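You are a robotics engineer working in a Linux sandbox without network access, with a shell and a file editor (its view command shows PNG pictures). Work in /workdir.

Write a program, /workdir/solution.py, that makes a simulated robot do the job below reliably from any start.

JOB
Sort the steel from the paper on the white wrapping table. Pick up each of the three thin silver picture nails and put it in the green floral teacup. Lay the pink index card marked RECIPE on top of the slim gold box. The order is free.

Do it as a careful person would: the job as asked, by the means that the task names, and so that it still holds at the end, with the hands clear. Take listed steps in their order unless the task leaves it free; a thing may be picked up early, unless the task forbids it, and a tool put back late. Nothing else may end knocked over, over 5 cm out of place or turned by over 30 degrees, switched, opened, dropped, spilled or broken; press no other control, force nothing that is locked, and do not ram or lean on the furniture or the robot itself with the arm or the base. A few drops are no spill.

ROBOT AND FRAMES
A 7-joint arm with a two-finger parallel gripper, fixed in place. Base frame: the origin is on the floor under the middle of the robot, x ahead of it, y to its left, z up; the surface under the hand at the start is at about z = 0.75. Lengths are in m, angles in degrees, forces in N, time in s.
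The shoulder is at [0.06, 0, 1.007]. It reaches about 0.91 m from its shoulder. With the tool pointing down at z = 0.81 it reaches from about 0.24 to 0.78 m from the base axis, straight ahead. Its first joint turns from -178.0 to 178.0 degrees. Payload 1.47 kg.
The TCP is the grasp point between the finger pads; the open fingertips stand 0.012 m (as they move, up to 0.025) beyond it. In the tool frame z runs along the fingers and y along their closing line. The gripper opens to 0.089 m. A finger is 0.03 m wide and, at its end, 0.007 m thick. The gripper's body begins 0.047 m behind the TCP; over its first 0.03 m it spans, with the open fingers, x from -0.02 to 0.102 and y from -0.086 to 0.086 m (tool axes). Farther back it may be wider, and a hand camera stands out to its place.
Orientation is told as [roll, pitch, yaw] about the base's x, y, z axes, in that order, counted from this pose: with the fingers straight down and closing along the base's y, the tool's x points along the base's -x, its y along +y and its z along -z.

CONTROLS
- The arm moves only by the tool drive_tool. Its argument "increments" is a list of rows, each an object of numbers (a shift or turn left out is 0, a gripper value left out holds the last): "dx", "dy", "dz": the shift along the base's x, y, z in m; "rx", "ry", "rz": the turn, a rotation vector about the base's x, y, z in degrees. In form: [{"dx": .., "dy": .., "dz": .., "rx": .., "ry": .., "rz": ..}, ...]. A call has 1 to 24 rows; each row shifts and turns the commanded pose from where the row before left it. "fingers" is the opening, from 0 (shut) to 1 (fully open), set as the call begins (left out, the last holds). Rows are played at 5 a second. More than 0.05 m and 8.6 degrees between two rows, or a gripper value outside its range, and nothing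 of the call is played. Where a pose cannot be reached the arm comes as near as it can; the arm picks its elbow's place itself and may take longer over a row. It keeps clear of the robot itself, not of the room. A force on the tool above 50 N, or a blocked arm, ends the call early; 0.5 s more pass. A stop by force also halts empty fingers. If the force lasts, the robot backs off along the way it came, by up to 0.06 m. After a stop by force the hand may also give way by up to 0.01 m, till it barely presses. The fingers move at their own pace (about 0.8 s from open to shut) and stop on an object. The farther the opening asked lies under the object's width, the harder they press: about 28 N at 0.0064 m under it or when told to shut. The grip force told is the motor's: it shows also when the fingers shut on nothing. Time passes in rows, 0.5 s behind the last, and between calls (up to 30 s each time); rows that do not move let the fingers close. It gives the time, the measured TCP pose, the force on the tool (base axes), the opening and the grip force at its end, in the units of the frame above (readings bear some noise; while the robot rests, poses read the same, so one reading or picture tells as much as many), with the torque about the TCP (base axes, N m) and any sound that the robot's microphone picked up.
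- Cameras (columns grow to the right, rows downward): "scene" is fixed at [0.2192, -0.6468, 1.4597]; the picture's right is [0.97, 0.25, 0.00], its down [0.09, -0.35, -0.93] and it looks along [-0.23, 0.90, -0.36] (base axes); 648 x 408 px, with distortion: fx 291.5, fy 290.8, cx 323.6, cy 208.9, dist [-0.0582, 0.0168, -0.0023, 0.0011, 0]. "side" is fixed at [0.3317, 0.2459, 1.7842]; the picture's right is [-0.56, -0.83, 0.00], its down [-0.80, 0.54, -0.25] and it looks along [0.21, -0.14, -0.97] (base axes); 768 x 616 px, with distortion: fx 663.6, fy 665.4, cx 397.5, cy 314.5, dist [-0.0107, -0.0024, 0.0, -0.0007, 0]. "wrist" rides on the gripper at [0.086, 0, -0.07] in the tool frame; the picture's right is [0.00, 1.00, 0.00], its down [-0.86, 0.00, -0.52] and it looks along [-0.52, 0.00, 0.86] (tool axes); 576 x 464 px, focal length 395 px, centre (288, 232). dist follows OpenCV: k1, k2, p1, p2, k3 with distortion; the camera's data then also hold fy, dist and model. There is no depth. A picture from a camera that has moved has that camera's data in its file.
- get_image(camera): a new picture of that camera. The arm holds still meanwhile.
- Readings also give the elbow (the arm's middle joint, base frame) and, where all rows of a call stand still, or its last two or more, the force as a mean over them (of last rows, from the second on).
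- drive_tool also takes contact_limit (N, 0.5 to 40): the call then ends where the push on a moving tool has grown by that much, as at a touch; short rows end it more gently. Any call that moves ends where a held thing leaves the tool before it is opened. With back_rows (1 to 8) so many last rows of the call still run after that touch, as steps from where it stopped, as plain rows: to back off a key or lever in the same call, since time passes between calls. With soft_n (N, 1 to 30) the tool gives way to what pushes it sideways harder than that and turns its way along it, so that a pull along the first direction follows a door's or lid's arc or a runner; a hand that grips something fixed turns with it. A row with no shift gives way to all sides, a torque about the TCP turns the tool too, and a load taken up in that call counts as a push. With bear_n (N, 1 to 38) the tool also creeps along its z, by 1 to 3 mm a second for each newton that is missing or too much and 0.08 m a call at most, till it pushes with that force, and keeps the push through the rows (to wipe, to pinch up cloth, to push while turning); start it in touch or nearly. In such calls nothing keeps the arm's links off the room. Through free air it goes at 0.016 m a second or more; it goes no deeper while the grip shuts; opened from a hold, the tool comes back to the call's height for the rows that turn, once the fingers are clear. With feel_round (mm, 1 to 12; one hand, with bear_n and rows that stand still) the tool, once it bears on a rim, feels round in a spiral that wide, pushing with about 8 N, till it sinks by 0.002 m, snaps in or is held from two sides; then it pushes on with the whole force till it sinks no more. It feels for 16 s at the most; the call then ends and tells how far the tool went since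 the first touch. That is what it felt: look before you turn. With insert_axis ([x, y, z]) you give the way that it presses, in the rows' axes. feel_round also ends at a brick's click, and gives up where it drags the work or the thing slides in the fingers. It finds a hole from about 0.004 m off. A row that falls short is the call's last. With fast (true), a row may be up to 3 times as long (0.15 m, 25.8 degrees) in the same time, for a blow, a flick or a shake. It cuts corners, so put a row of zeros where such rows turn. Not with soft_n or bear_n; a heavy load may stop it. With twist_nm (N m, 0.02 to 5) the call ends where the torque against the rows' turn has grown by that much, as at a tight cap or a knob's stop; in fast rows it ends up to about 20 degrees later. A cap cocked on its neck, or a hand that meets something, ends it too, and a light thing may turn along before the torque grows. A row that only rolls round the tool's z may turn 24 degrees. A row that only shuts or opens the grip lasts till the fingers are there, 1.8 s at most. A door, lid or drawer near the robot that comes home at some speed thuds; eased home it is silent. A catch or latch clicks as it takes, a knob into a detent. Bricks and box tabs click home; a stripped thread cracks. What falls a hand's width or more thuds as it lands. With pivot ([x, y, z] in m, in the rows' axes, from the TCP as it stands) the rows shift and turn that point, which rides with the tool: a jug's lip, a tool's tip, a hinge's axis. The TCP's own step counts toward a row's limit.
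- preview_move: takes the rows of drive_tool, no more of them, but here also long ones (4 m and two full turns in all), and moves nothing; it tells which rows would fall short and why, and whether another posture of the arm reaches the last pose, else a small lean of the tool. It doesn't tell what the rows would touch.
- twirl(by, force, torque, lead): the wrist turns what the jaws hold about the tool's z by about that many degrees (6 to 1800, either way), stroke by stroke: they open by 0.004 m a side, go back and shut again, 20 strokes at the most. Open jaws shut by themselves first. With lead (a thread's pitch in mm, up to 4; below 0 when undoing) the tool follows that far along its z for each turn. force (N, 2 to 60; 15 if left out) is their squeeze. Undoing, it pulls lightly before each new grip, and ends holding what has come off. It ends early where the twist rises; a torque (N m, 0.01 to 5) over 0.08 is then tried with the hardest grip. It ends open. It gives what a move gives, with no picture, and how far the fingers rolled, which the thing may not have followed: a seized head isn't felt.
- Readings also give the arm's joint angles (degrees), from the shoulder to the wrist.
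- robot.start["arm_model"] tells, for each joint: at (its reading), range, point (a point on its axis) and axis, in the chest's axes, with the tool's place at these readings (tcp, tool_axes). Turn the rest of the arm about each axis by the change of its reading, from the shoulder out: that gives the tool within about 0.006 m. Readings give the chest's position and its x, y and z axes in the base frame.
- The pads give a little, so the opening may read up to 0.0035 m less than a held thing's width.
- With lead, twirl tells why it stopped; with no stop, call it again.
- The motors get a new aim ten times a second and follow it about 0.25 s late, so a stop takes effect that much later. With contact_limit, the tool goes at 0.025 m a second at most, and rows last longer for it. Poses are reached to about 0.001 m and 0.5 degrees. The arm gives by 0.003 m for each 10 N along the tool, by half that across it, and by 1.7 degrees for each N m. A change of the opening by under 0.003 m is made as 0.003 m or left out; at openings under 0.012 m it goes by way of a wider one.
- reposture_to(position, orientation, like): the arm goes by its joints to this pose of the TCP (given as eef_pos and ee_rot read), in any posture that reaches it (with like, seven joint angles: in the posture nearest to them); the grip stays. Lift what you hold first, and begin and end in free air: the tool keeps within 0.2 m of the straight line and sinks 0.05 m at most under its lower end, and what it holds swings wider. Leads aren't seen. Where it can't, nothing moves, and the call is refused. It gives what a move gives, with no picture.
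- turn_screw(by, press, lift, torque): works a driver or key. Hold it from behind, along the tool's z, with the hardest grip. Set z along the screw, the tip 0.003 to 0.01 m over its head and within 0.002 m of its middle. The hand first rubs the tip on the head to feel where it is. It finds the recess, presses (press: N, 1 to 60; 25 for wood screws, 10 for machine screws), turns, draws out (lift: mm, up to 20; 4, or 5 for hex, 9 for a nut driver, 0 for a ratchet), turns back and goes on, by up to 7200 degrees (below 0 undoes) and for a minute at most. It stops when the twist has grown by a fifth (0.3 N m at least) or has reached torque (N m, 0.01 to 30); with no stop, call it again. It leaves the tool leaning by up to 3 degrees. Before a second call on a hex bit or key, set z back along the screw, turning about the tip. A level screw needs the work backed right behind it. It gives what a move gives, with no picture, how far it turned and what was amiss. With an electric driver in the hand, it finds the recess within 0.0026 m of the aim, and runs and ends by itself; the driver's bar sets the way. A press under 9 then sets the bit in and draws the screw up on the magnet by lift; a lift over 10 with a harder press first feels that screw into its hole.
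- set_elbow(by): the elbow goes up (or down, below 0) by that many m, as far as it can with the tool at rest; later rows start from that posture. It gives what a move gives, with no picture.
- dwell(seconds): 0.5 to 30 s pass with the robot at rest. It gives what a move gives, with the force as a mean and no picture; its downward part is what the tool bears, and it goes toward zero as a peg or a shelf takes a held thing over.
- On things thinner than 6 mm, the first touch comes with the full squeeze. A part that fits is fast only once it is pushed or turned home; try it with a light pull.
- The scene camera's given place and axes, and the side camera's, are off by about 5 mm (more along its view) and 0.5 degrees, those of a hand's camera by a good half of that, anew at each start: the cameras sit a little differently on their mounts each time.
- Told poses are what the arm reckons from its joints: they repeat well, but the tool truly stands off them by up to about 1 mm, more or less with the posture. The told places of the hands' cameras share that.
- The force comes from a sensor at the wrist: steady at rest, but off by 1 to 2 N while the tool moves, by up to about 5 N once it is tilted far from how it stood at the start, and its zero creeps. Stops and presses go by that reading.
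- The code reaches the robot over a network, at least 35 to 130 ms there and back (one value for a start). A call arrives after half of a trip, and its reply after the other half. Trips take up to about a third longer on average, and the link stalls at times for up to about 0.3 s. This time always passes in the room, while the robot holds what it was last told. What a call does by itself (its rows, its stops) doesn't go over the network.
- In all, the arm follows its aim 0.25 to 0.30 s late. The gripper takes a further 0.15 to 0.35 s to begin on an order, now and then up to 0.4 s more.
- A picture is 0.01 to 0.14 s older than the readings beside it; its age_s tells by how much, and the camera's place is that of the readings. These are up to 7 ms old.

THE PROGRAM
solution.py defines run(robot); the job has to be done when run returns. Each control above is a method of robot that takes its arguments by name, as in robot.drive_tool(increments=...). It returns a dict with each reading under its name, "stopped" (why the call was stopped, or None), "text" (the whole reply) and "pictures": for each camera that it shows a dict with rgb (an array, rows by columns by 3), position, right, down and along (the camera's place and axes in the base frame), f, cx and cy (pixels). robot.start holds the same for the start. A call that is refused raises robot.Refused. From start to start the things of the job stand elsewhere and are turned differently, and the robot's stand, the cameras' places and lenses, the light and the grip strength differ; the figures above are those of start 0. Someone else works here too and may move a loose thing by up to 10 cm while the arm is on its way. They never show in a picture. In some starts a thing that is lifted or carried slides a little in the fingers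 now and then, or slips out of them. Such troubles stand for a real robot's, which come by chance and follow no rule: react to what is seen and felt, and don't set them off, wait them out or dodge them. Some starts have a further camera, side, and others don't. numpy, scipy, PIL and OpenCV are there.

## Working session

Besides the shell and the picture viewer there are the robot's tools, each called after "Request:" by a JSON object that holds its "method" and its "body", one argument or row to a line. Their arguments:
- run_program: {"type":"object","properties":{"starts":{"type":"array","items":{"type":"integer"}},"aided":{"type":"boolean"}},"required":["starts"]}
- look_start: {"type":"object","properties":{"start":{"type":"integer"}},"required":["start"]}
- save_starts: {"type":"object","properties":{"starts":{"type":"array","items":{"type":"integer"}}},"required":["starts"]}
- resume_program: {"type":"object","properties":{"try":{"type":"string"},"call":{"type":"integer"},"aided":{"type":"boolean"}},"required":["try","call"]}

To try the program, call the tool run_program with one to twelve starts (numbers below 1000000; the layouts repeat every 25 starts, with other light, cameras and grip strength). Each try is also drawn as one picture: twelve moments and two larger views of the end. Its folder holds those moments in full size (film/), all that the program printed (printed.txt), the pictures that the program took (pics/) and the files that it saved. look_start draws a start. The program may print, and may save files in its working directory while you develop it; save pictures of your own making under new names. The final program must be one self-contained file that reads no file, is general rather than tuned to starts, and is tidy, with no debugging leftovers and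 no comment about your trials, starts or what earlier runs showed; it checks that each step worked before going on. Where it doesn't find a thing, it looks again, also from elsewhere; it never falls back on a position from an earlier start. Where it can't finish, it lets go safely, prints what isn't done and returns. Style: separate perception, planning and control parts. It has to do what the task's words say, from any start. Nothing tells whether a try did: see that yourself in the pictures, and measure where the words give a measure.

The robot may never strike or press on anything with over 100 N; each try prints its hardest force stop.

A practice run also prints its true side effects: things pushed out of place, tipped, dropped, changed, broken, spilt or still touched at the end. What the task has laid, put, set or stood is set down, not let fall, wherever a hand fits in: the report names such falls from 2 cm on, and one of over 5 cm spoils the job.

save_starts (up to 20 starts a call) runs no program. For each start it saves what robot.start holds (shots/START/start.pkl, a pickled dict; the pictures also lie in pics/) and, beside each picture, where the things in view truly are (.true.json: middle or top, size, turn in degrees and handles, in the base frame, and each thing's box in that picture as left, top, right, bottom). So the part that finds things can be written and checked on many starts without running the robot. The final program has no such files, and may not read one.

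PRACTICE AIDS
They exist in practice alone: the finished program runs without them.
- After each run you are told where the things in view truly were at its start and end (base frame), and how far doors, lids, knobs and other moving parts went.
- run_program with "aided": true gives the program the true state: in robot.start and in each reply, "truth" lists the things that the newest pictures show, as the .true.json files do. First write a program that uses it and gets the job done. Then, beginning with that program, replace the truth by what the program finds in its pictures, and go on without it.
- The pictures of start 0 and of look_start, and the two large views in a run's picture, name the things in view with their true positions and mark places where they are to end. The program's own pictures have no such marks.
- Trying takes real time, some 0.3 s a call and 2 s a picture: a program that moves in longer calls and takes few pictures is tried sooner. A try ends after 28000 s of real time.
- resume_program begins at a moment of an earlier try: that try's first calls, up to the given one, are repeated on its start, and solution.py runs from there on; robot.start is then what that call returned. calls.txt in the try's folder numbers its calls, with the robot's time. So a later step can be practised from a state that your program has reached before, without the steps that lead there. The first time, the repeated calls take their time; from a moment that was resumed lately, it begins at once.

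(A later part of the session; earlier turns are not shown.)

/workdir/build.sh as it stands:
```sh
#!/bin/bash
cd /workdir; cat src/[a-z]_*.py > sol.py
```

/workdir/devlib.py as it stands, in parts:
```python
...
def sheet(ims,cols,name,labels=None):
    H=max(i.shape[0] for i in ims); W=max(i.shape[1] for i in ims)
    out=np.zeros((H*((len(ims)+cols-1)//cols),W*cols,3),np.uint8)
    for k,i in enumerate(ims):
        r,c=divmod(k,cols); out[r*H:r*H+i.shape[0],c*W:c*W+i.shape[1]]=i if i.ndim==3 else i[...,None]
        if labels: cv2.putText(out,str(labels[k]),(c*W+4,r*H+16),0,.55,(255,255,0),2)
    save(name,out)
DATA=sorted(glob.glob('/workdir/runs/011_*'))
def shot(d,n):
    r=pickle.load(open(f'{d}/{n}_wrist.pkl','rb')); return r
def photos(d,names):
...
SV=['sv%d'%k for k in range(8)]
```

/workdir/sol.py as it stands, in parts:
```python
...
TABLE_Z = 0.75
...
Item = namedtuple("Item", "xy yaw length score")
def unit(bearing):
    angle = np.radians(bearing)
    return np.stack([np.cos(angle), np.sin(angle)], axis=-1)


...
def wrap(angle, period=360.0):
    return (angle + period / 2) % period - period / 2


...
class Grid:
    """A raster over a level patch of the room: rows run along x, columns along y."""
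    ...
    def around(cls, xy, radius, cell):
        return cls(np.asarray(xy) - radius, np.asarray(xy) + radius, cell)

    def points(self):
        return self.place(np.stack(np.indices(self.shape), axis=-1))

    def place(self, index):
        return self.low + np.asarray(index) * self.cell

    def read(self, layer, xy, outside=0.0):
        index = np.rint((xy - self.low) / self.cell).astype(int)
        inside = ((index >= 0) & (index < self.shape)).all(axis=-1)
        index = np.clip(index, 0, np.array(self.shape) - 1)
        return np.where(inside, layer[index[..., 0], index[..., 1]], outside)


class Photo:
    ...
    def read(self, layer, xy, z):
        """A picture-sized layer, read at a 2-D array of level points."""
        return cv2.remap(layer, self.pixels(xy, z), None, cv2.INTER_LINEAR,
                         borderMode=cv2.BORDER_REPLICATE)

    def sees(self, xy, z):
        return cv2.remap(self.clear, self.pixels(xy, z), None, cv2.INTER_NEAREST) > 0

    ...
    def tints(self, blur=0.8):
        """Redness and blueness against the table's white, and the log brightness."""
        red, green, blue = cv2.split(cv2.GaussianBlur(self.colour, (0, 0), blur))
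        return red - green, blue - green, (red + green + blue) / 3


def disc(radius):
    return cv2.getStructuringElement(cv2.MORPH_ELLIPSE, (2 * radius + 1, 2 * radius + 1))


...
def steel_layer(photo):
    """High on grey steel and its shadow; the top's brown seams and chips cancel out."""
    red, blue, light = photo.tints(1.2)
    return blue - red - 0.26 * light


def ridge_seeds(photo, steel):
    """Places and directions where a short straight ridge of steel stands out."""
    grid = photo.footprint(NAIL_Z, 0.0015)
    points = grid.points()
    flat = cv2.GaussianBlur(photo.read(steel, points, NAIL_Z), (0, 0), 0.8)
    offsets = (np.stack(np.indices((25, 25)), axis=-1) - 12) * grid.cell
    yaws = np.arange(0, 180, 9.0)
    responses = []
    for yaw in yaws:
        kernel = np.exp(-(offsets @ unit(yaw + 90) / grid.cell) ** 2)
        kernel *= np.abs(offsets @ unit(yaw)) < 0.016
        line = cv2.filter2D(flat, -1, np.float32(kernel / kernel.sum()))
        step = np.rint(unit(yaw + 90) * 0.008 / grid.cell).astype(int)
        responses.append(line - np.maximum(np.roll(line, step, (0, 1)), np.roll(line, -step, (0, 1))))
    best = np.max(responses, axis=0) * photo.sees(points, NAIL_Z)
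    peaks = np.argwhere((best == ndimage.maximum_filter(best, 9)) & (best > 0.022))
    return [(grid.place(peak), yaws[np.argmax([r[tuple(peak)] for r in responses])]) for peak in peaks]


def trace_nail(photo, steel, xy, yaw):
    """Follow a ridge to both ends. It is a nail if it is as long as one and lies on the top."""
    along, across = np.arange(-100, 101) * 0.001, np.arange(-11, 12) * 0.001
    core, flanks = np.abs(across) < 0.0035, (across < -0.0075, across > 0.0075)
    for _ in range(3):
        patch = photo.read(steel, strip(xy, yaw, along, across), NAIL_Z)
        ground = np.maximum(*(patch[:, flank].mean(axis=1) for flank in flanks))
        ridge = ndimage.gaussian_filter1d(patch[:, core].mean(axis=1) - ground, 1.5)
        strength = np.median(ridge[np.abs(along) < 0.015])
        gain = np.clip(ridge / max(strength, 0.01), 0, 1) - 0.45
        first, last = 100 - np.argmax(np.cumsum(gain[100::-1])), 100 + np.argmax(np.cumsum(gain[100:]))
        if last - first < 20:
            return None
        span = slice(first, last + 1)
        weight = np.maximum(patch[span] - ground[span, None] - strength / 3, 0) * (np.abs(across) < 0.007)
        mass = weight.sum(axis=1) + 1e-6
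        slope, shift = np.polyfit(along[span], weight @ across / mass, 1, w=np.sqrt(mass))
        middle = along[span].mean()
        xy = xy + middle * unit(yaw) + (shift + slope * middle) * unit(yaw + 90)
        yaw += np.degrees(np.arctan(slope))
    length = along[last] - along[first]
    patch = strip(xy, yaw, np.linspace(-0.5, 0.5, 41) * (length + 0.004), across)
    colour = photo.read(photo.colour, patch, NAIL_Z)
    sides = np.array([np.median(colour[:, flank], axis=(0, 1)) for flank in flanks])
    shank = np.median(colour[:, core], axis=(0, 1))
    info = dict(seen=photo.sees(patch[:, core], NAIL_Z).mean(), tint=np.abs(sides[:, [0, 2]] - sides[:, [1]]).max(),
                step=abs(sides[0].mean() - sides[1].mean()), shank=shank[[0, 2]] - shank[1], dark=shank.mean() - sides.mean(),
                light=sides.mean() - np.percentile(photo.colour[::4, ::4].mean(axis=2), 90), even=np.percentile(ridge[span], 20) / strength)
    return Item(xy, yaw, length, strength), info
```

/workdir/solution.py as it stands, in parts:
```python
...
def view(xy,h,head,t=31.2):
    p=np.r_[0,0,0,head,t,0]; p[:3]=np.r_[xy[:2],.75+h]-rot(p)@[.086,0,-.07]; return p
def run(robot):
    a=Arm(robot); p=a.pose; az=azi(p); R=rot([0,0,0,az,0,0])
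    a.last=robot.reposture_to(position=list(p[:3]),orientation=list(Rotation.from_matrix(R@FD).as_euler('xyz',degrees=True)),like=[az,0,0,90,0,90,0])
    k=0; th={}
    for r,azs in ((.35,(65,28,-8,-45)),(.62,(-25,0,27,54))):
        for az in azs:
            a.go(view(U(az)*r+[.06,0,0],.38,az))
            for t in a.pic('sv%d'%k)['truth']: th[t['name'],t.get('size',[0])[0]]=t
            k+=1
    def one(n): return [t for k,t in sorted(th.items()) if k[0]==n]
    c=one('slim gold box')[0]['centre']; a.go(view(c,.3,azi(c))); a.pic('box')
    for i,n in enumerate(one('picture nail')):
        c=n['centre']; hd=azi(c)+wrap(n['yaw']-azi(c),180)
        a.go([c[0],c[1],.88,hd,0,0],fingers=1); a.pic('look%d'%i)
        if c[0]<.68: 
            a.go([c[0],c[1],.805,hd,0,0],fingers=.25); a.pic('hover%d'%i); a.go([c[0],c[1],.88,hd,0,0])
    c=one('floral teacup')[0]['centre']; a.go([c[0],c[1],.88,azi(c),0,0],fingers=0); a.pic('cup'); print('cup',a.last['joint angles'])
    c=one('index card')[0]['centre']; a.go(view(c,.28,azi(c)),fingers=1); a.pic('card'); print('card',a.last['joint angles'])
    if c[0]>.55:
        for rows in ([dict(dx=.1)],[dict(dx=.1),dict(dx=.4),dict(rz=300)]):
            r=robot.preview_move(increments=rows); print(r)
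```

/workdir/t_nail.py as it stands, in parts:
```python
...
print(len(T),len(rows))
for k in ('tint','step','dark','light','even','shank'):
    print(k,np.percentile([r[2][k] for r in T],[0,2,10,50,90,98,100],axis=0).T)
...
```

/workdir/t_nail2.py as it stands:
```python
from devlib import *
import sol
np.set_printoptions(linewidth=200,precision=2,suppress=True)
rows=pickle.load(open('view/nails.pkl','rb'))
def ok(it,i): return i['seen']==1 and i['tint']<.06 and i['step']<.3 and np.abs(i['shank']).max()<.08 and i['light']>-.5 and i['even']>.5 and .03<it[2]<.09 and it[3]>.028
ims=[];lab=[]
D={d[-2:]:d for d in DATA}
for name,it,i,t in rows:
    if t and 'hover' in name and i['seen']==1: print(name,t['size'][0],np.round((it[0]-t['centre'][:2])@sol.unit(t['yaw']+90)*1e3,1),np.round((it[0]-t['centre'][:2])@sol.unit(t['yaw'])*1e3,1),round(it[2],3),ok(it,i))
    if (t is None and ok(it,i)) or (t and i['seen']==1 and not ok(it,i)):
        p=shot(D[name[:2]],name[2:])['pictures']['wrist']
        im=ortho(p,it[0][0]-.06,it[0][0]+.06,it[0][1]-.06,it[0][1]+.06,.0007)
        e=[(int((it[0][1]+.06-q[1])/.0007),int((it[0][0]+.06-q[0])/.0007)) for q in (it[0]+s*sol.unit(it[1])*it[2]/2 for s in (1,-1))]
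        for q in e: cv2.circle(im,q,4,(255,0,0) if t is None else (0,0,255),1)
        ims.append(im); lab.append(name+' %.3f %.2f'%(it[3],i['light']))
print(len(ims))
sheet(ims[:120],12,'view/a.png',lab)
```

View /workdir/view/a.png

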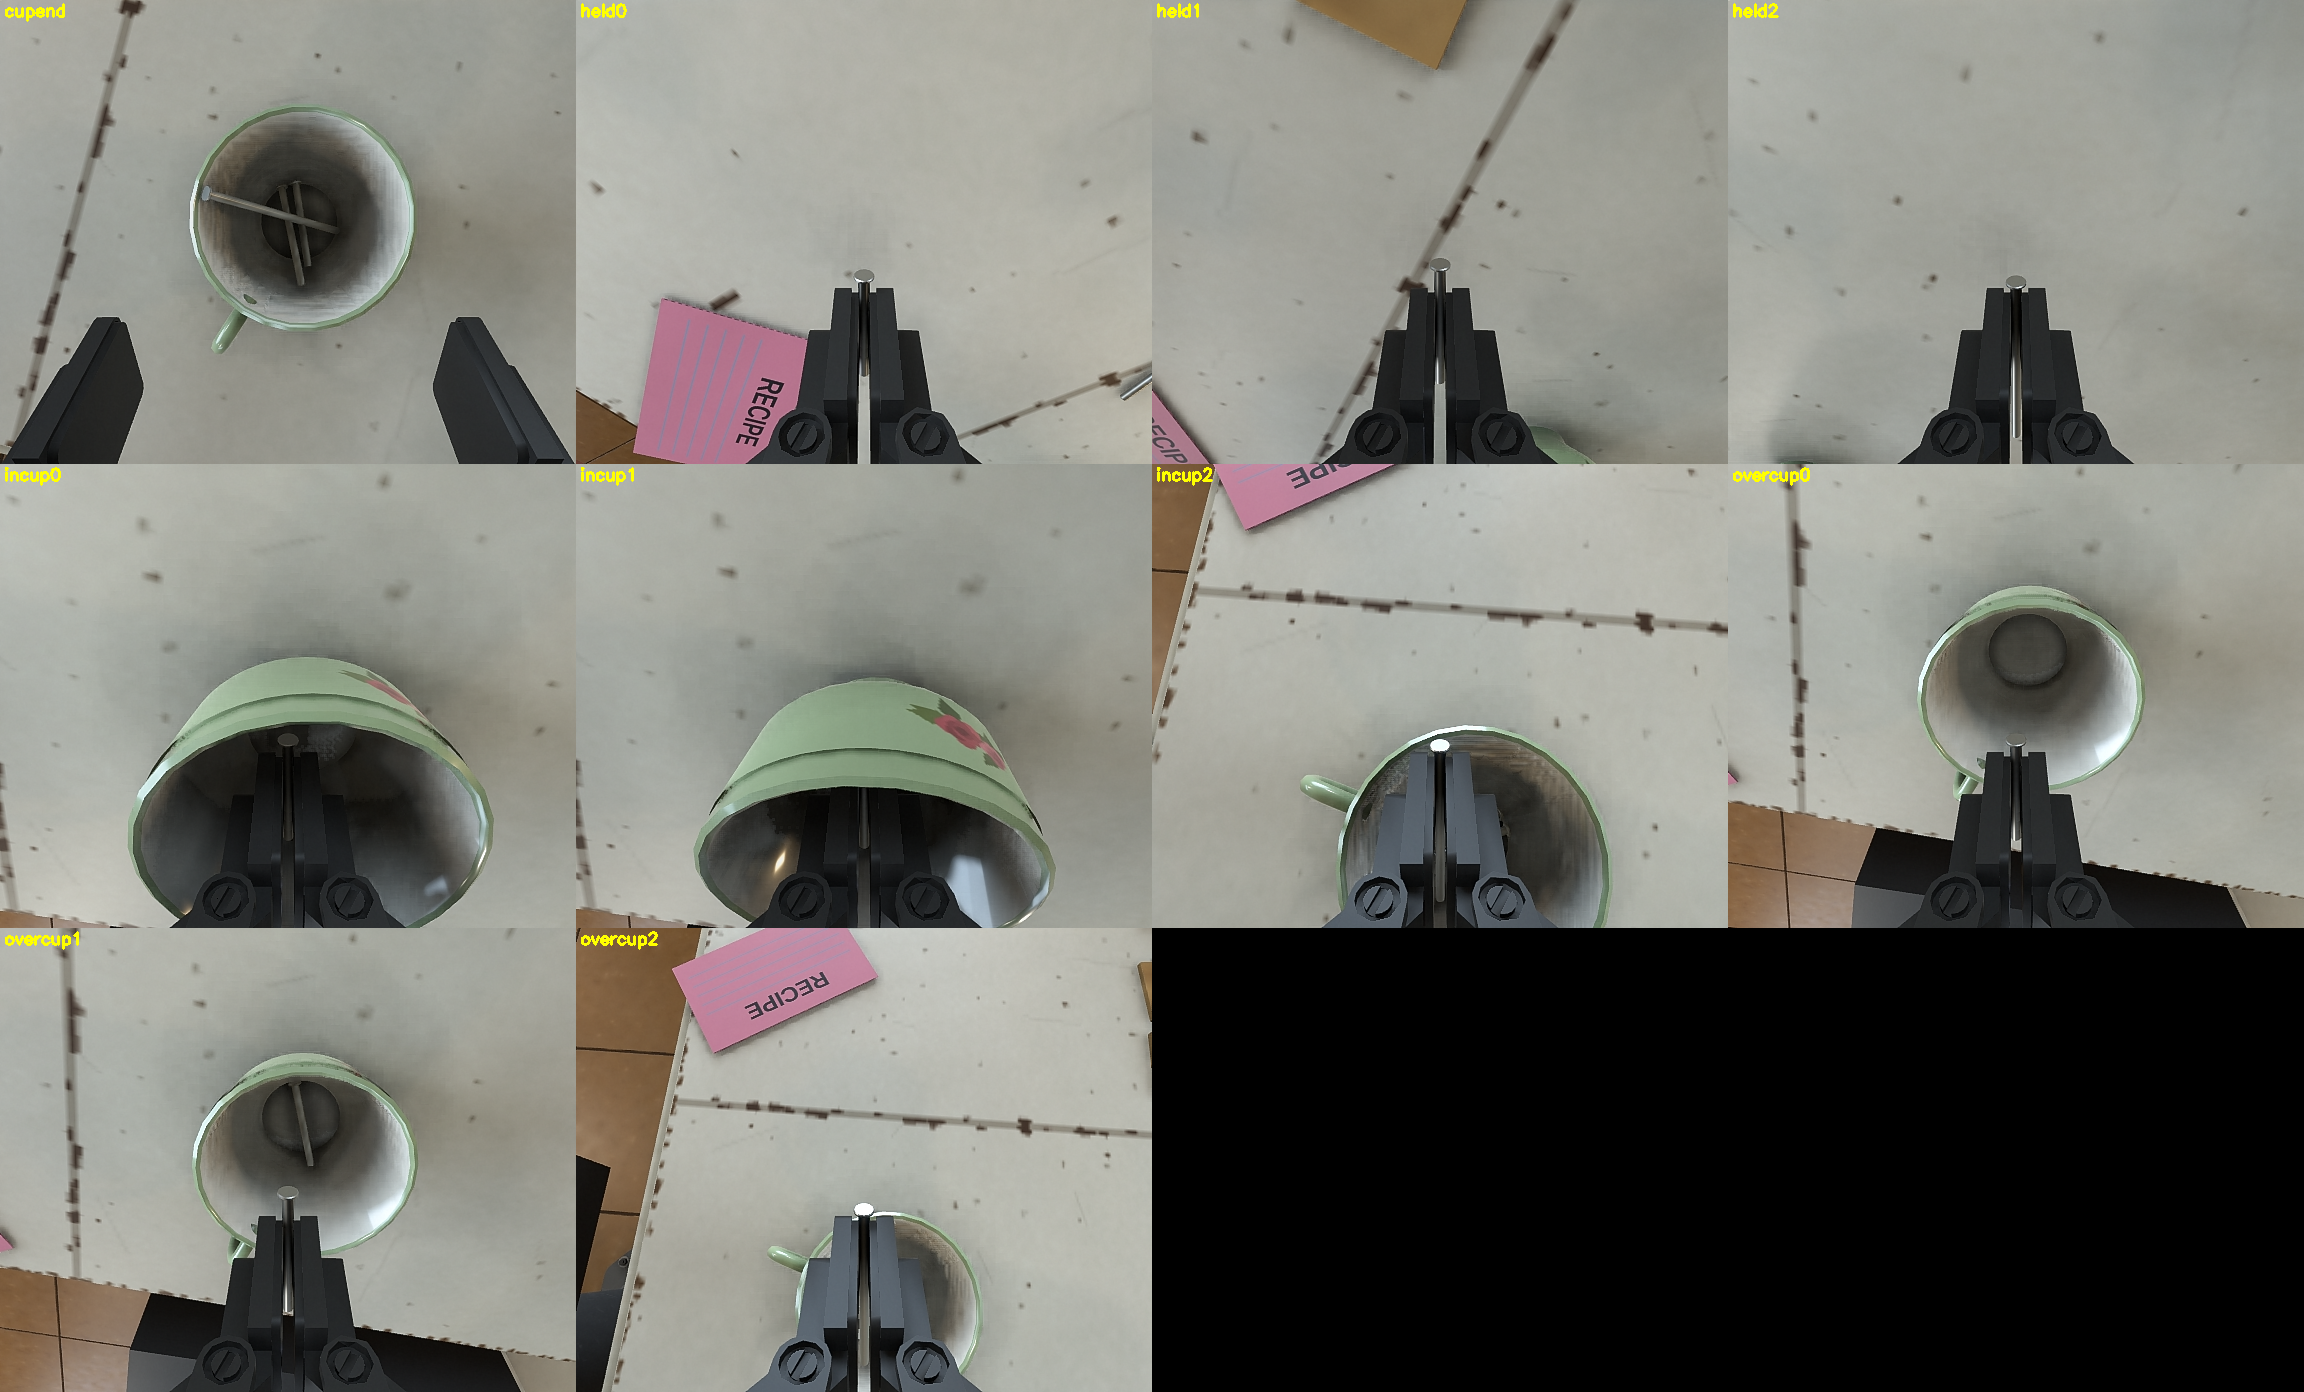

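```bash
cd /workdir && python - <<'E'
s=open('src/c_nails.py').read()
s=s.replace('''    red, blue, light = photo.tints(1.2)
    return blue - red - 0.26 * light
''','''    red, blue, light = photo.tints(0.5)
    coarse = cv2.resize(light, None, fx=0.25, fy=0.25, interpolation=cv2.INTER_AREA)
    ground = cv2.resize(ndimage.median_filter(coarse, 11), light.shape[::-1])
    return cv2.GaussianBlur(blue - red + 0.24 * np.abs(light - ground), (0, 0), 1.1)
''')
s=s.replace("even=np.percentile","rust=((shank[0]-shank[2])-(sides[:,0]-sides[:,2]).mean())/max(np.abs(colour[:,core].mean(axis=2)-sides.mean()).mean(),.02),even=np.percentile")
open('src/c_nails.py','w').write(s)
E
./build.sh; sed -i "s/'even','shank')/'even','shank','rust')/" t_nail.py; python t_nail.py; python t_nail2.py | tail -1
cat > v5.py <<'E'
from devlib import *
import sol
ims=[]
for d in DATA:
    ps=photos(d,SV+['cup'])
    c=[t for p in ps for t in p.truth if t['name']=='floral teacup'][-1]
    xy=np.array(c['centre'][:2])
    k=0
    for p in ps[::-1]:
        g=sol.Grid.around(xy,.07,.001); pts=g.points()
        if p.sees(pts,.806)[30:110,30:110].mean()<.7 or k>=2: continue
        k+=1
        red,blue,light=p.tints(.6)
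        f=lambda a:np.repeat(np.clip(128-a*500,0,255).astype(np.uint8)[...,None],3,-1)
        rgb=p.read(p.rgb,pts,.806).copy(); cv2.circle(rgb,(70,70),1,(255,0,0),1)
        ims.append(cv2.resize(np.hstack([rgb,f(p.read(red,pts,.806)),f(p.read(blue,pts,.806))]),None,fx=1.3,fy=1.3))
sheet(ims,4,'view/b.png')
E
python v5.py
```

```text
MISS 26hover0 [0.392, 0.202, 0.752] 0.042
0.26034740558484704
142 3878
tint [0.   0.   0.01 0.01 0.03 0.04 0.05]
step [0.   0.   0.01 0.06 0.15 0.23 0.35]
dark [-0.63 -0.54 -0.43 -0.21 -0.11 -0.03  0.06]
light [-0.27 -0.23 -0.19 -0.12 -0.05 -0.01  0.03]
even [0.53 0.57 0.72 0.89 0.96 0.98 1.  ]
shank [[-0.05 -0.03 -0.02 -0.01  0.01  0.02  0.04]
 [-0.06 -0.04 -0.02  0.02  0.04  0.04  0.06]]
rust [-0.69 -0.52 -0.25 -0.08  0.08  0.13  0.15]
score [-0.41  1.3   2.8   5.47  7.96  9.63 10.74]
[[-14.04 -10.76  -3.69  -0.13   3.92   6.96  17.15]
 [-19.02  -7.96  -3.87  -0.82   2.68   3.96   7.72]
 [-71.25  -5.2   -1.66  -0.01   1.34   3.    69.18]
 [-26.   -20.    -1.9    2.     6.     8.18 148.  ]]
25hover1 0.05 [ -9.53   1.77  -4.65 -16.  ]
25card 0.075 [-12.84  -1.65  -3.6  -26.  ]
25card 0.075 [ 2.45 -1.16 -0.19  9.  ]
26sv5 0.075 [ 0.39 -8.77 -0.38 -2.  ]
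26box 0.075 [ 2.53 -7.85  0.36  0.  ]
26hover1 0.05 [  8.57  -2.99  -0.57 -16.  ]
32sv0 0.05 [-11.18  -1.83   2.54 -20.  ]
32hover1 0.05 [-14.04  -2.21  -5.   -19.  ]
34look1 0.042 [-3.7  -2.05 -6.11  2.  ]
34hover0 0.042 [-6.38 -1.01 -2.69 -8.  ]
34hover1 0.05 [-10.67  -1.44  -1.34 -14.  ]
39look2 0.075 [-0.02 -0.26  1.23  8.  ]
39hover1 0.05 [  4.09  -3.16   1.12 -10.  ]
43hover0 0.042 [ 6.53  1.09 -0.17  0.  ]
44look0 0.05 [  0.16 -19.02  69.18 148.  ]
44hover1 0.05 [-10.26   2.31   3.2  -19.  ]
45look0 0.075 [ -8.38  -5.72   1.23 -20.  ]
45hover0 0.042 [ 13.02   3.35  -1.06 -20.  ]
46hover0 0.042 [ 17.15   0.47  10.93 -20.  ]
48sv2 0.05 [ 2.14 -8.43 -0.01 -1.  ]
48box 0.05 [ 6.15 -2.58 -0.22  0.  ]
48look2 0.042 [ 6.25 -0.98  1.34  2.  ]
48look2 0.042 [  6.6    7.72 -71.25 140.  ]
48hover0 0.042 [ -9.63   2.7   -6.81 -14.  ]
34
```

View /workdir/view/b.png

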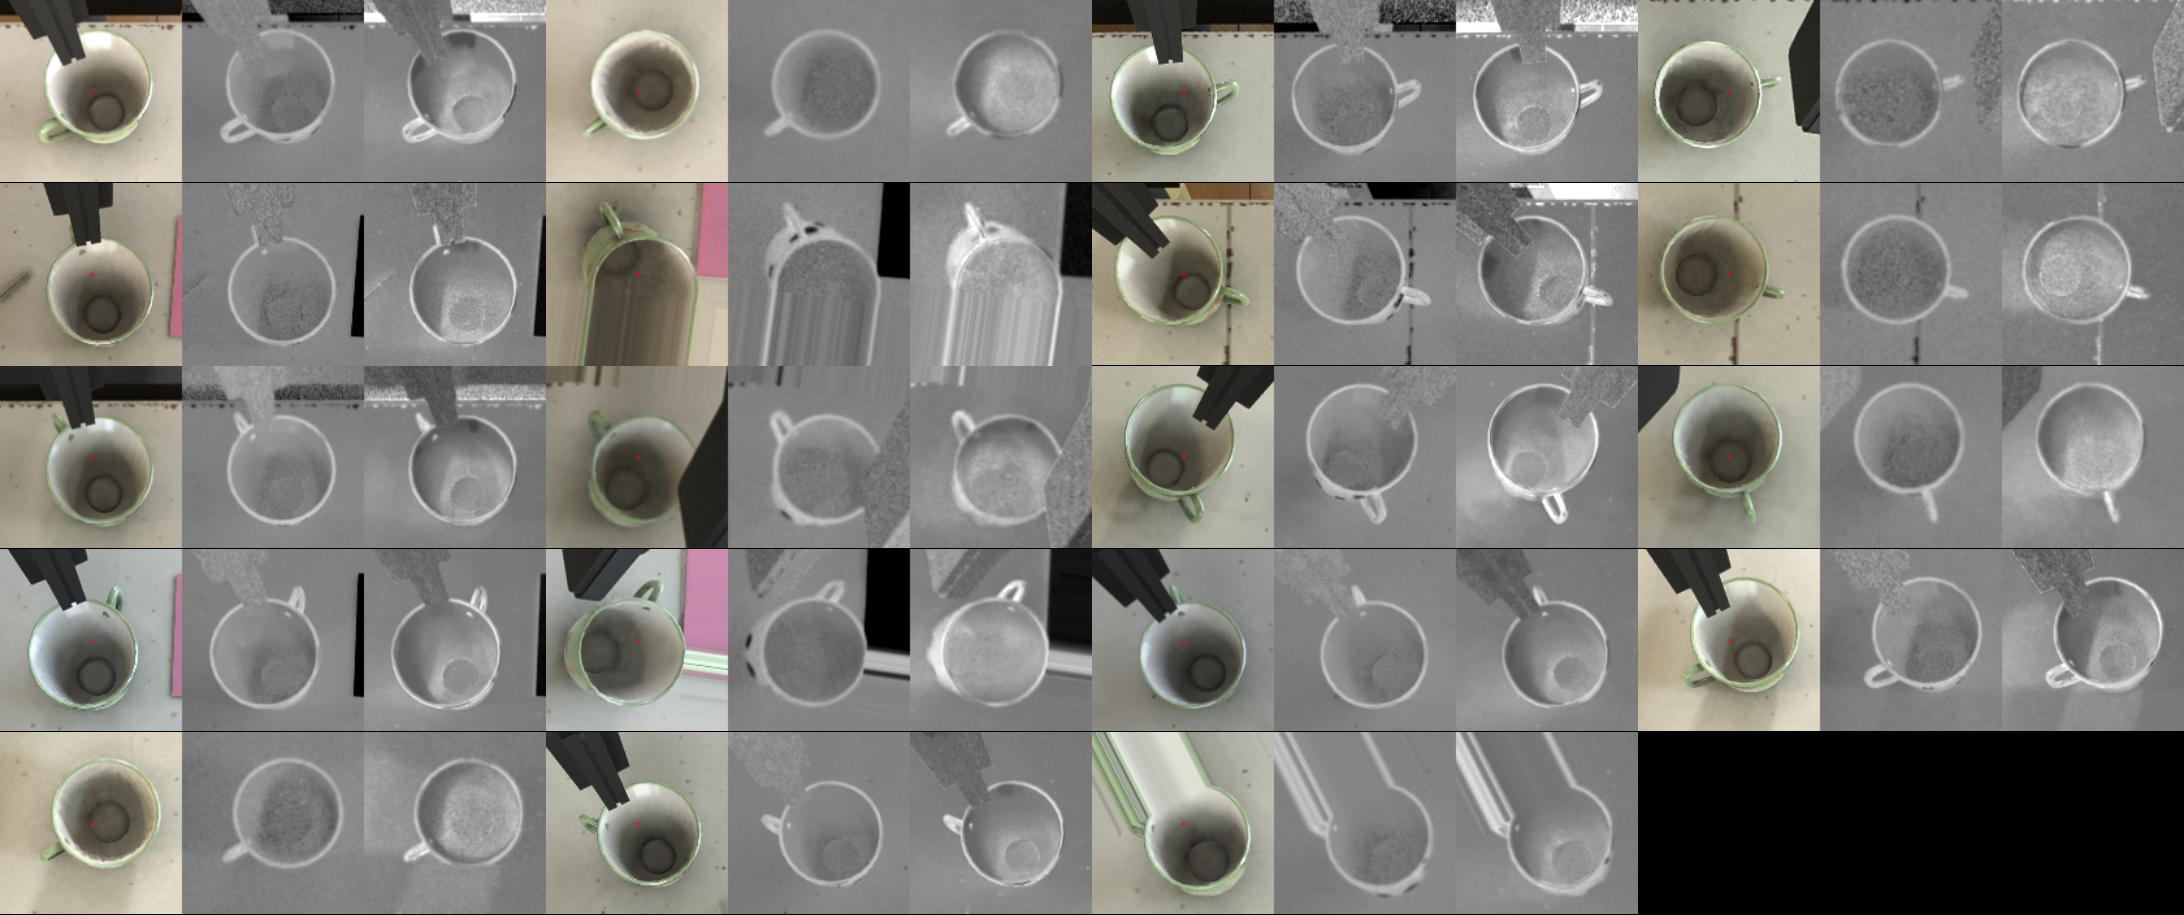

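View /workdir/view/a.png

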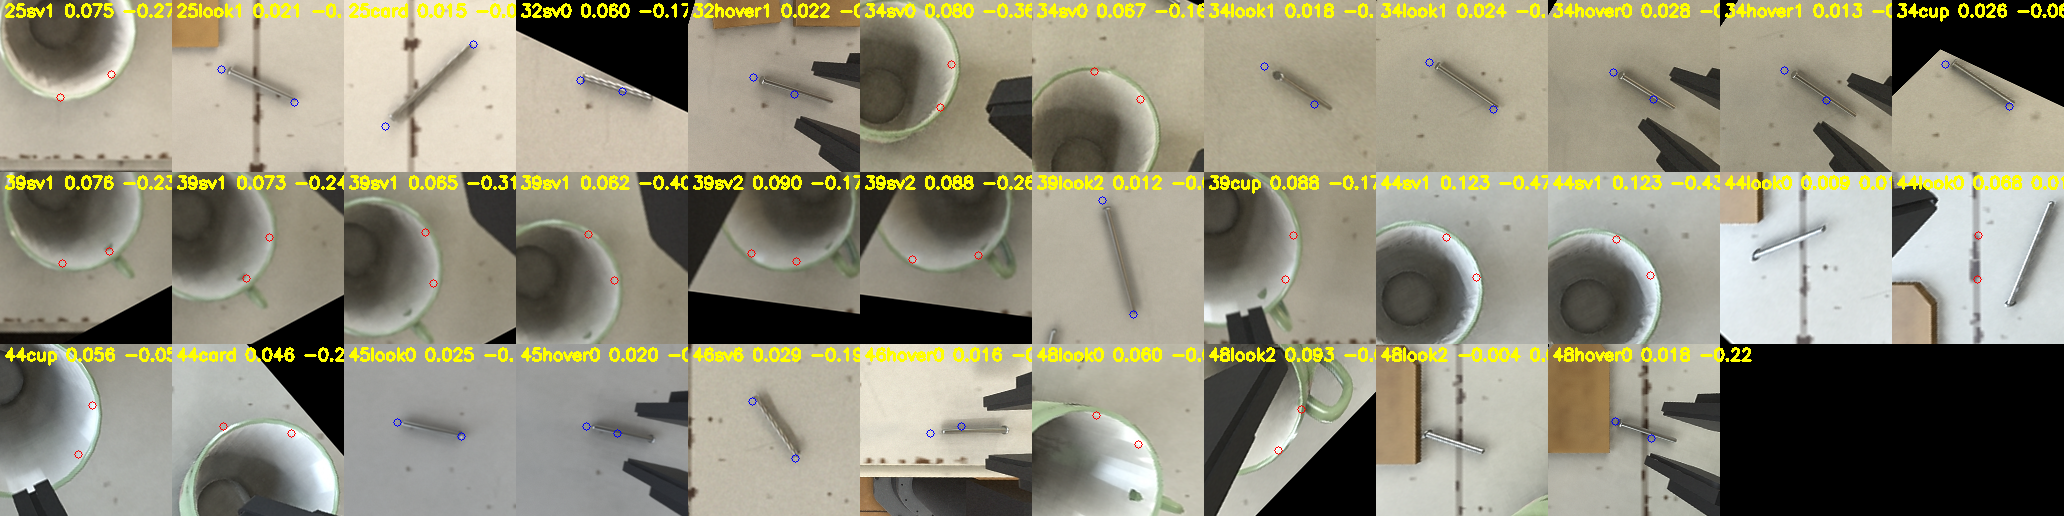

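```bash
cd /workdir && python - <<'E'
s=open('src/c_nails.py').read()
a=s.index("    red, blue, light = photo.tints(0.5)"); b=s.index("def ridge_seeds")
s=s[:a]+'''    red, blue, light = photo.tints(1.2)
    return blue - red - 0.25 * light


'''+s[b:]
open('src/c_nails.py','w').write(s)
E
cat > src/d_things.py <<'E'


def pink_layer(photo):
    red, blue, _ = photo.tints()
    mask = (red > 0.22) & (red < 0.62) & (blue > 0.1) & (blue < 0.9 * red + 0.03)
    return cv2.morphologyEx(np.float32(mask), cv2.MORPH_CLOSE, disc(5))


def gold_layer(photo):
    red, blue, _ = photo.tints()
    mask = (blue < -0.5) & (red > -0.03) & (red < 0.02 - 0.2 * blue)
    return cv2.morphologyEx(np.float32(mask), cv2.MORPH_CLOSE, disc(int(5 / (photo.position[2] - TABLE_Z))))


def fit_slab(photos, layers, size, xy):
    """The place of a flat block of known size that best covers a coloured patch."""
    top = TABLE_Z + size[2]
    grid = Grid.around(xy, 0.14, 0.002)
    points = grid.points()
    views = []
    for photo, layer in zip(photos, layers):
        seen = photo.sees(points, top)
        patch = photo.read(layer, points, top)[seen]
        if patch.sum() > 20:
            sink = size[2] / (photo.position[2] - TABLE_Z)
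            views.append((points[seen], patch, (photo.position[:2] - xy) * sink))

    def cover(place, seen_points, foot_shift):
        axes = np.array([unit(place[2]), unit(place[2] + 90)]).T
        shift = foot_shift @ axes
        local = (seen_points - place[:2]) @ axes - shift / 2
        outside = (np.abs(local) - (np.array(size[:2]) + np.abs(shift)) / 2).max(axis=1)
        return np.clip(0.5 - outside / 0.003, 0, 1)

    def misfit(place):
        return sum(cover(place, seen, shift) @ (1 - 2 * patch) for seen, patch, shift in views)

    starts = sorted((np.r_[xy, yaw] for yaw in range(0, 180, 15)), key=misfit)[:2]
    fits = [optimize.minimize(misfit, start, method="Nelder-Mead", options=dict(
        initial_simplex=np.vstack([start, start + np.diag([0.01, 0.01, 10])]), xatol=0.02, fatol=0.5))
        for start in starts]
    best = min(fits, key=lambda fit: fit.fun).x
    covers = [cover(best, seen, shift) for seen, _, shift in views]
    shown = max(c.sum() for c in covers) * grid.cell ** 2 / (size[0] * size[1])
    filled = sum(c @ view[1] for c, view in zip(covers, views)) / sum(c.sum() for c in covers)
    return Item(best[:2], wrap(best[2], 180), size[0], min(shown, 1.0) * filled), filled


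def find_slab(photos, colour_layer, size):
    layers = [colour_layer(photo) for photo in photos]
    top = TABLE_Z + size[2]
    points = ROOM.points()
    mosaic = np.any([(photo.read(layer, points, top) > 0.5) & photo.sees(points, top)
                     for photo, layer in zip(photos, layers)], axis=0)
    count, _, stats, centres = cv2.connectedComponentsWithStats(cv2.morphologyEx(np.uint8(mosaic), cv2.MORPH_OPEN, disc(2)))
    shares = stats[:, cv2.CC_STAT_AREA] * ROOM.cell ** 2 / (size[0] * size[1])
    found = [fit_slab(photos, layers, size, ROOM.place(centres[k, ::-1])) + (shares[k],)
             for k in range(1, count) if 0.25 < shares[k] < 2.0]
    return found


ROOM = Grid((0.0, -0.8), (1.0, 0.9), 0.004)
E
./build.sh
cat > t_slab.py <<'E'
from devlib import *
import sol,time
np.set_printoptions(linewidth=200,precision=2,suppress=True)
for d in DATA:
    ps=photos(d,SV+['box','card'])
    for name,layer,size,k in (('index card',sol.pink_layer,sol.CARD_SIZE,9),('slim gold box',sol.gold_layer,sol.BOX_SIZE,8)):
        for sel in (ps[:8],[ps[k]]):
            t=[t for p in sel for t in p.truth if t['name']==name][-1]
            t0=time.time(); f=sol.find_slab(sel,layer,size); t0=time.time()-t0
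            ax=sel[-1].axes[:2,:2]
            print(d[-2:],name[-4:],len(sel),'%.1fs'%t0,*['| %s %.1f sc %.2f fill %.2f share %.2f'%((ax if len(sel)==1 else np.eye(2))@(it.xy-t['centre'][:2])*1e3,sol.wrap(it.yaw-t['yaw'],180),it.score,fl,sh) for it,fl,sh in f])
    m=np.max([cv2.GaussianBlur(p.colour.mean(2),(0,0),.7)-np.percentile(p.colour.mean(2),90) for p in ps[:8]],axis=0)<-.7
    m[:270]=0
    out=[]
    for half in (slice(0,288),slice(288,576)):
        r,c=np.nonzero(m[:,half]); c=c+half.start; top=r.min(); out+=[c[r<top+6].mean(),top]
    print('   fingers mid col %.1f sep %.1f row %.1f tilt %d'%((out[0]+out[2])/2,out[2]-out[0],(out[1]+out[3])/2,out[3]-out[1]),shot(d,'sv0')['gripper_width'],shot(d,'sv0')['pictures']['wrist']['f'])
E
python t_slab.py
```

```text
25 card 8 0.7s | [ 2.4  -3.42] -0.3 sc 0.96 fill 0.96 share 1.03
25 card 1 0.2s | [4.09 0.81] -0.2 sc 0.98 fill 0.98 share 0.99
25  box 8 0.5s | [ 1.36 -4.93] 0.1 sc 0.84 fill 0.84 share 0.97
25  box 1 0.2s | [4.51 1.15] -0.1 sc 0.94 fill 0.94 share 0.92
   fingers mid col 295.6 sep 364.9 row 308.0 tilt 0 0.0887 394.7
26 card 8 0.5s | [ 2.71 -4.28] 0.3 sc 0.97 fill 0.97 share 1.03
26 card 1 0.2s | [5.14 0.22] 0.6 sc 0.98 fill 0.98 share 0.97
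26  box 8 0.5s | [ 0.78 -6.61] -0.9 sc 0.87 fill 0.87 share 1.01
26  box 1 0.2s | [5.83 1.23] 0.1 sc 0.93 fill 0.93 share 0.91
   fingers mid col 301.7 sep 364.2 row 301.5 tilt -1 0.0888 394.7
32 card 8 0.5s | [0.22 1.77] 0.1 sc 0.97 fill 0.97 share 1.01
32 card 1 0.2s | [-1.41 -0.63] -0.4 sc 0.98 fill 0.98 share 0.99
32  box 8 0.4s | [1.41 2.3 ] 0.9 sc 0.83 fill 0.83 share 0.96
32  box 1 0.2s | [-1.26 -0.12] -0.2 sc 0.96 fill 0.96 share 0.95
   fingers mid col 279.2 sep 364.9 row 300.5 tilt 1 0.0888 394.7
34 card 8 0.5s | [ 0.19 -0.64] -0.0 sc 0.96 fill 0.97 share 1.00
34 card 1 0.2s | [0.94 0.73] -0.1 sc 0.98 fill 0.98 share 0.99
34  box 8 0.4s | [ 0.71 -2.69] 0.9 sc 0.87 fill 0.87 share 1.00
34  box 1 0.2s | [1.84 1.07] -0.1 sc 0.96 fill 0.96 share 0.96
   fingers mid col 285.7 sep 367.7 row 305.0 tilt 0 0.0888 394.7
39 card 8 0.5s | [-0.14 -0.39] 0.4 sc 0.98 fill 0.98 share 1.01
39 card 1 0.2s | [0.99 0.56] 0.3 sc 0.98 fill 0.98 share 0.99
39  box 8 0.5s | [1.44 0.81] 1.1 sc 0.68 fill 0.68 share 0.94
39  box 1 0.2s | [1.38 1.18] 0.0 sc 0.93 fill 0.93 share 0.91
   fingers mid col 288.8 sep 362.4 row 306.5 tilt -1 0.0888 394.7
43 card 8 0.3s | [-2.83  0.88] -0.8 sc 0.97 fill 0.97 share 1.02
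43 card 1 0.2s | [0.93 3.12] -0.3 sc 0.99 fill 0.99 share 1.01
43  box 8 0.4s | [-0.04 -3.68] 0.9 sc 0.86 fill 0.86 share 1.00
43  box 1 0.2s | [1.24 2.62] -0.3 sc 0.96 fill 0.96 share 0.96
   fingers mid col 289.2 sep 379.5 row 315.0 tilt 0 0.0888 394.7
44 card 8 0.6s | [-0.45 -1.87] -0.3 sc 0.95 fill 0.95 share 1.02
44 card 1 0.2s | [0.67 2.55] -0.1 sc 0.99 fill 0.99 share 1.00
44  box 8 0.5s | [-0.81 -0.77] 0.5 sc 0.85 fill 0.85 share 0.96
44  box 1 0.2s | [1.88 2.52] 0.0 sc 0.95 fill 0.95 share 0.94
   fingers mid col 286.0 sep 375.5 row 314.5 tilt -1 0.0887 394.7
45 card 8 0.4s | [-2.36  2.52] 0.5 sc 0.97 fill 0.97 share 1.01
45 card 1 0.2s | [-3.15 -0.92] 0.1 sc 0.98 fill 0.98 share 0.99
45  box 8 0.5s | [0.3 3.6] 0.3 sc 0.76 fill 0.76 share 0.92
45  box 1 0.2s | [-1.91 -0.93] -0.3 sc 0.92 fill 0.92 share 0.89
   fingers mid col 274.6 sep 362.8 row 299.0 tilt 0 0.0888 394.7
46 card 8 0.4s | [-1.72  1.07] -0.2 sc 0.97 fill 0.97 share 1.01
46 card 1 0.2s | [-1.15  0.75] -0.4 sc 0.99 fill 0.99 share 1.00
46  box 8 0.5s | [0.   0.43] 0.0 sc 0.87 fill 0.87 share 0.96
46  box 1 0.2s | [-0.63  0.05] -0.1 sc 0.96 fill 0.96 share 0.95
   fingers mid col 277.7 sep 377.2 row 303.0 tilt 0 0.0888 394.7
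48 card 8 0.6s | [ 4.79 -1.98] -0.8 sc 0.93 fill 0.93 share 1.08
48 card 1 0.2s | [ 4.85 -2.31] -0.3 sc 0.96 fill 0.96 share 0.95
48  box 8 0.5s | [ 2.67 -6.01] -1.3 sc 0.88 fill 0.88 share 1.03
48  box 1 0.2s | [ 5.59 -1.77] -0.1 sc 0.92 fill 0.92 share 0.89
   fingers mid col 299.0 sep 349.5 row 292.0 tilt 0 0.0888 394.7
```

```bash
cd /workdir
cat > t_fing.py <<'E'
from devlib import *
import sol
R=[]
for s in range(25):
    p=start(s)['pictures']['wrist']; l=cv2.GaussianBlur(np.log(p['rgb'].astype(np.float32)+4).mean(2),(0,0),.7)
    m=l-np.percentile(l,90)<-.7; m[:275]=0; m[:,:70]=0; m[:,-70:]=0; m[:,150:426]=0
    out=[]
    for half in (slice(0,288),slice(288,576)):
        r,c=np.nonzero(m[:,half]); c=c+half.start; top=r.min(); out+=[c[r<top+6].mean(),top]
    if abs(out[3]-out[1])<3 and out[1]>277: R.append([(out[0]+out[2])/2,out[2]-out[0],(out[1]+out[3])/2])
R=np.array(R); print(len(R),R.mean(0),R.std(0))
E
python t_fing.py
cat > v6.py <<'E'
from devlib import *
import sol
ims=[]
for d in (DATA[0],DATA[4],DATA[9]):
    for p in photos(d,['sv1','sv4','sv5','sv6']):
        red,blue,light=p.tints(1.2)
        f=lambda a:np.clip(128+a*700,0,255).astype(np.uint8)
        ims.append(cv2.resize(np.hstack([p.rgb,np.dstack([f(red),np.full(red.shape,128,np.uint8),f(blue)])]),None,fx=.66,fy=.66))
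sheet(ims,3,'view/a.png')
E
python v6.py
```

```text
6 [286.62767788 368.73894532 299.5       ] [5.33312299 7.83665737 8.        ]
```

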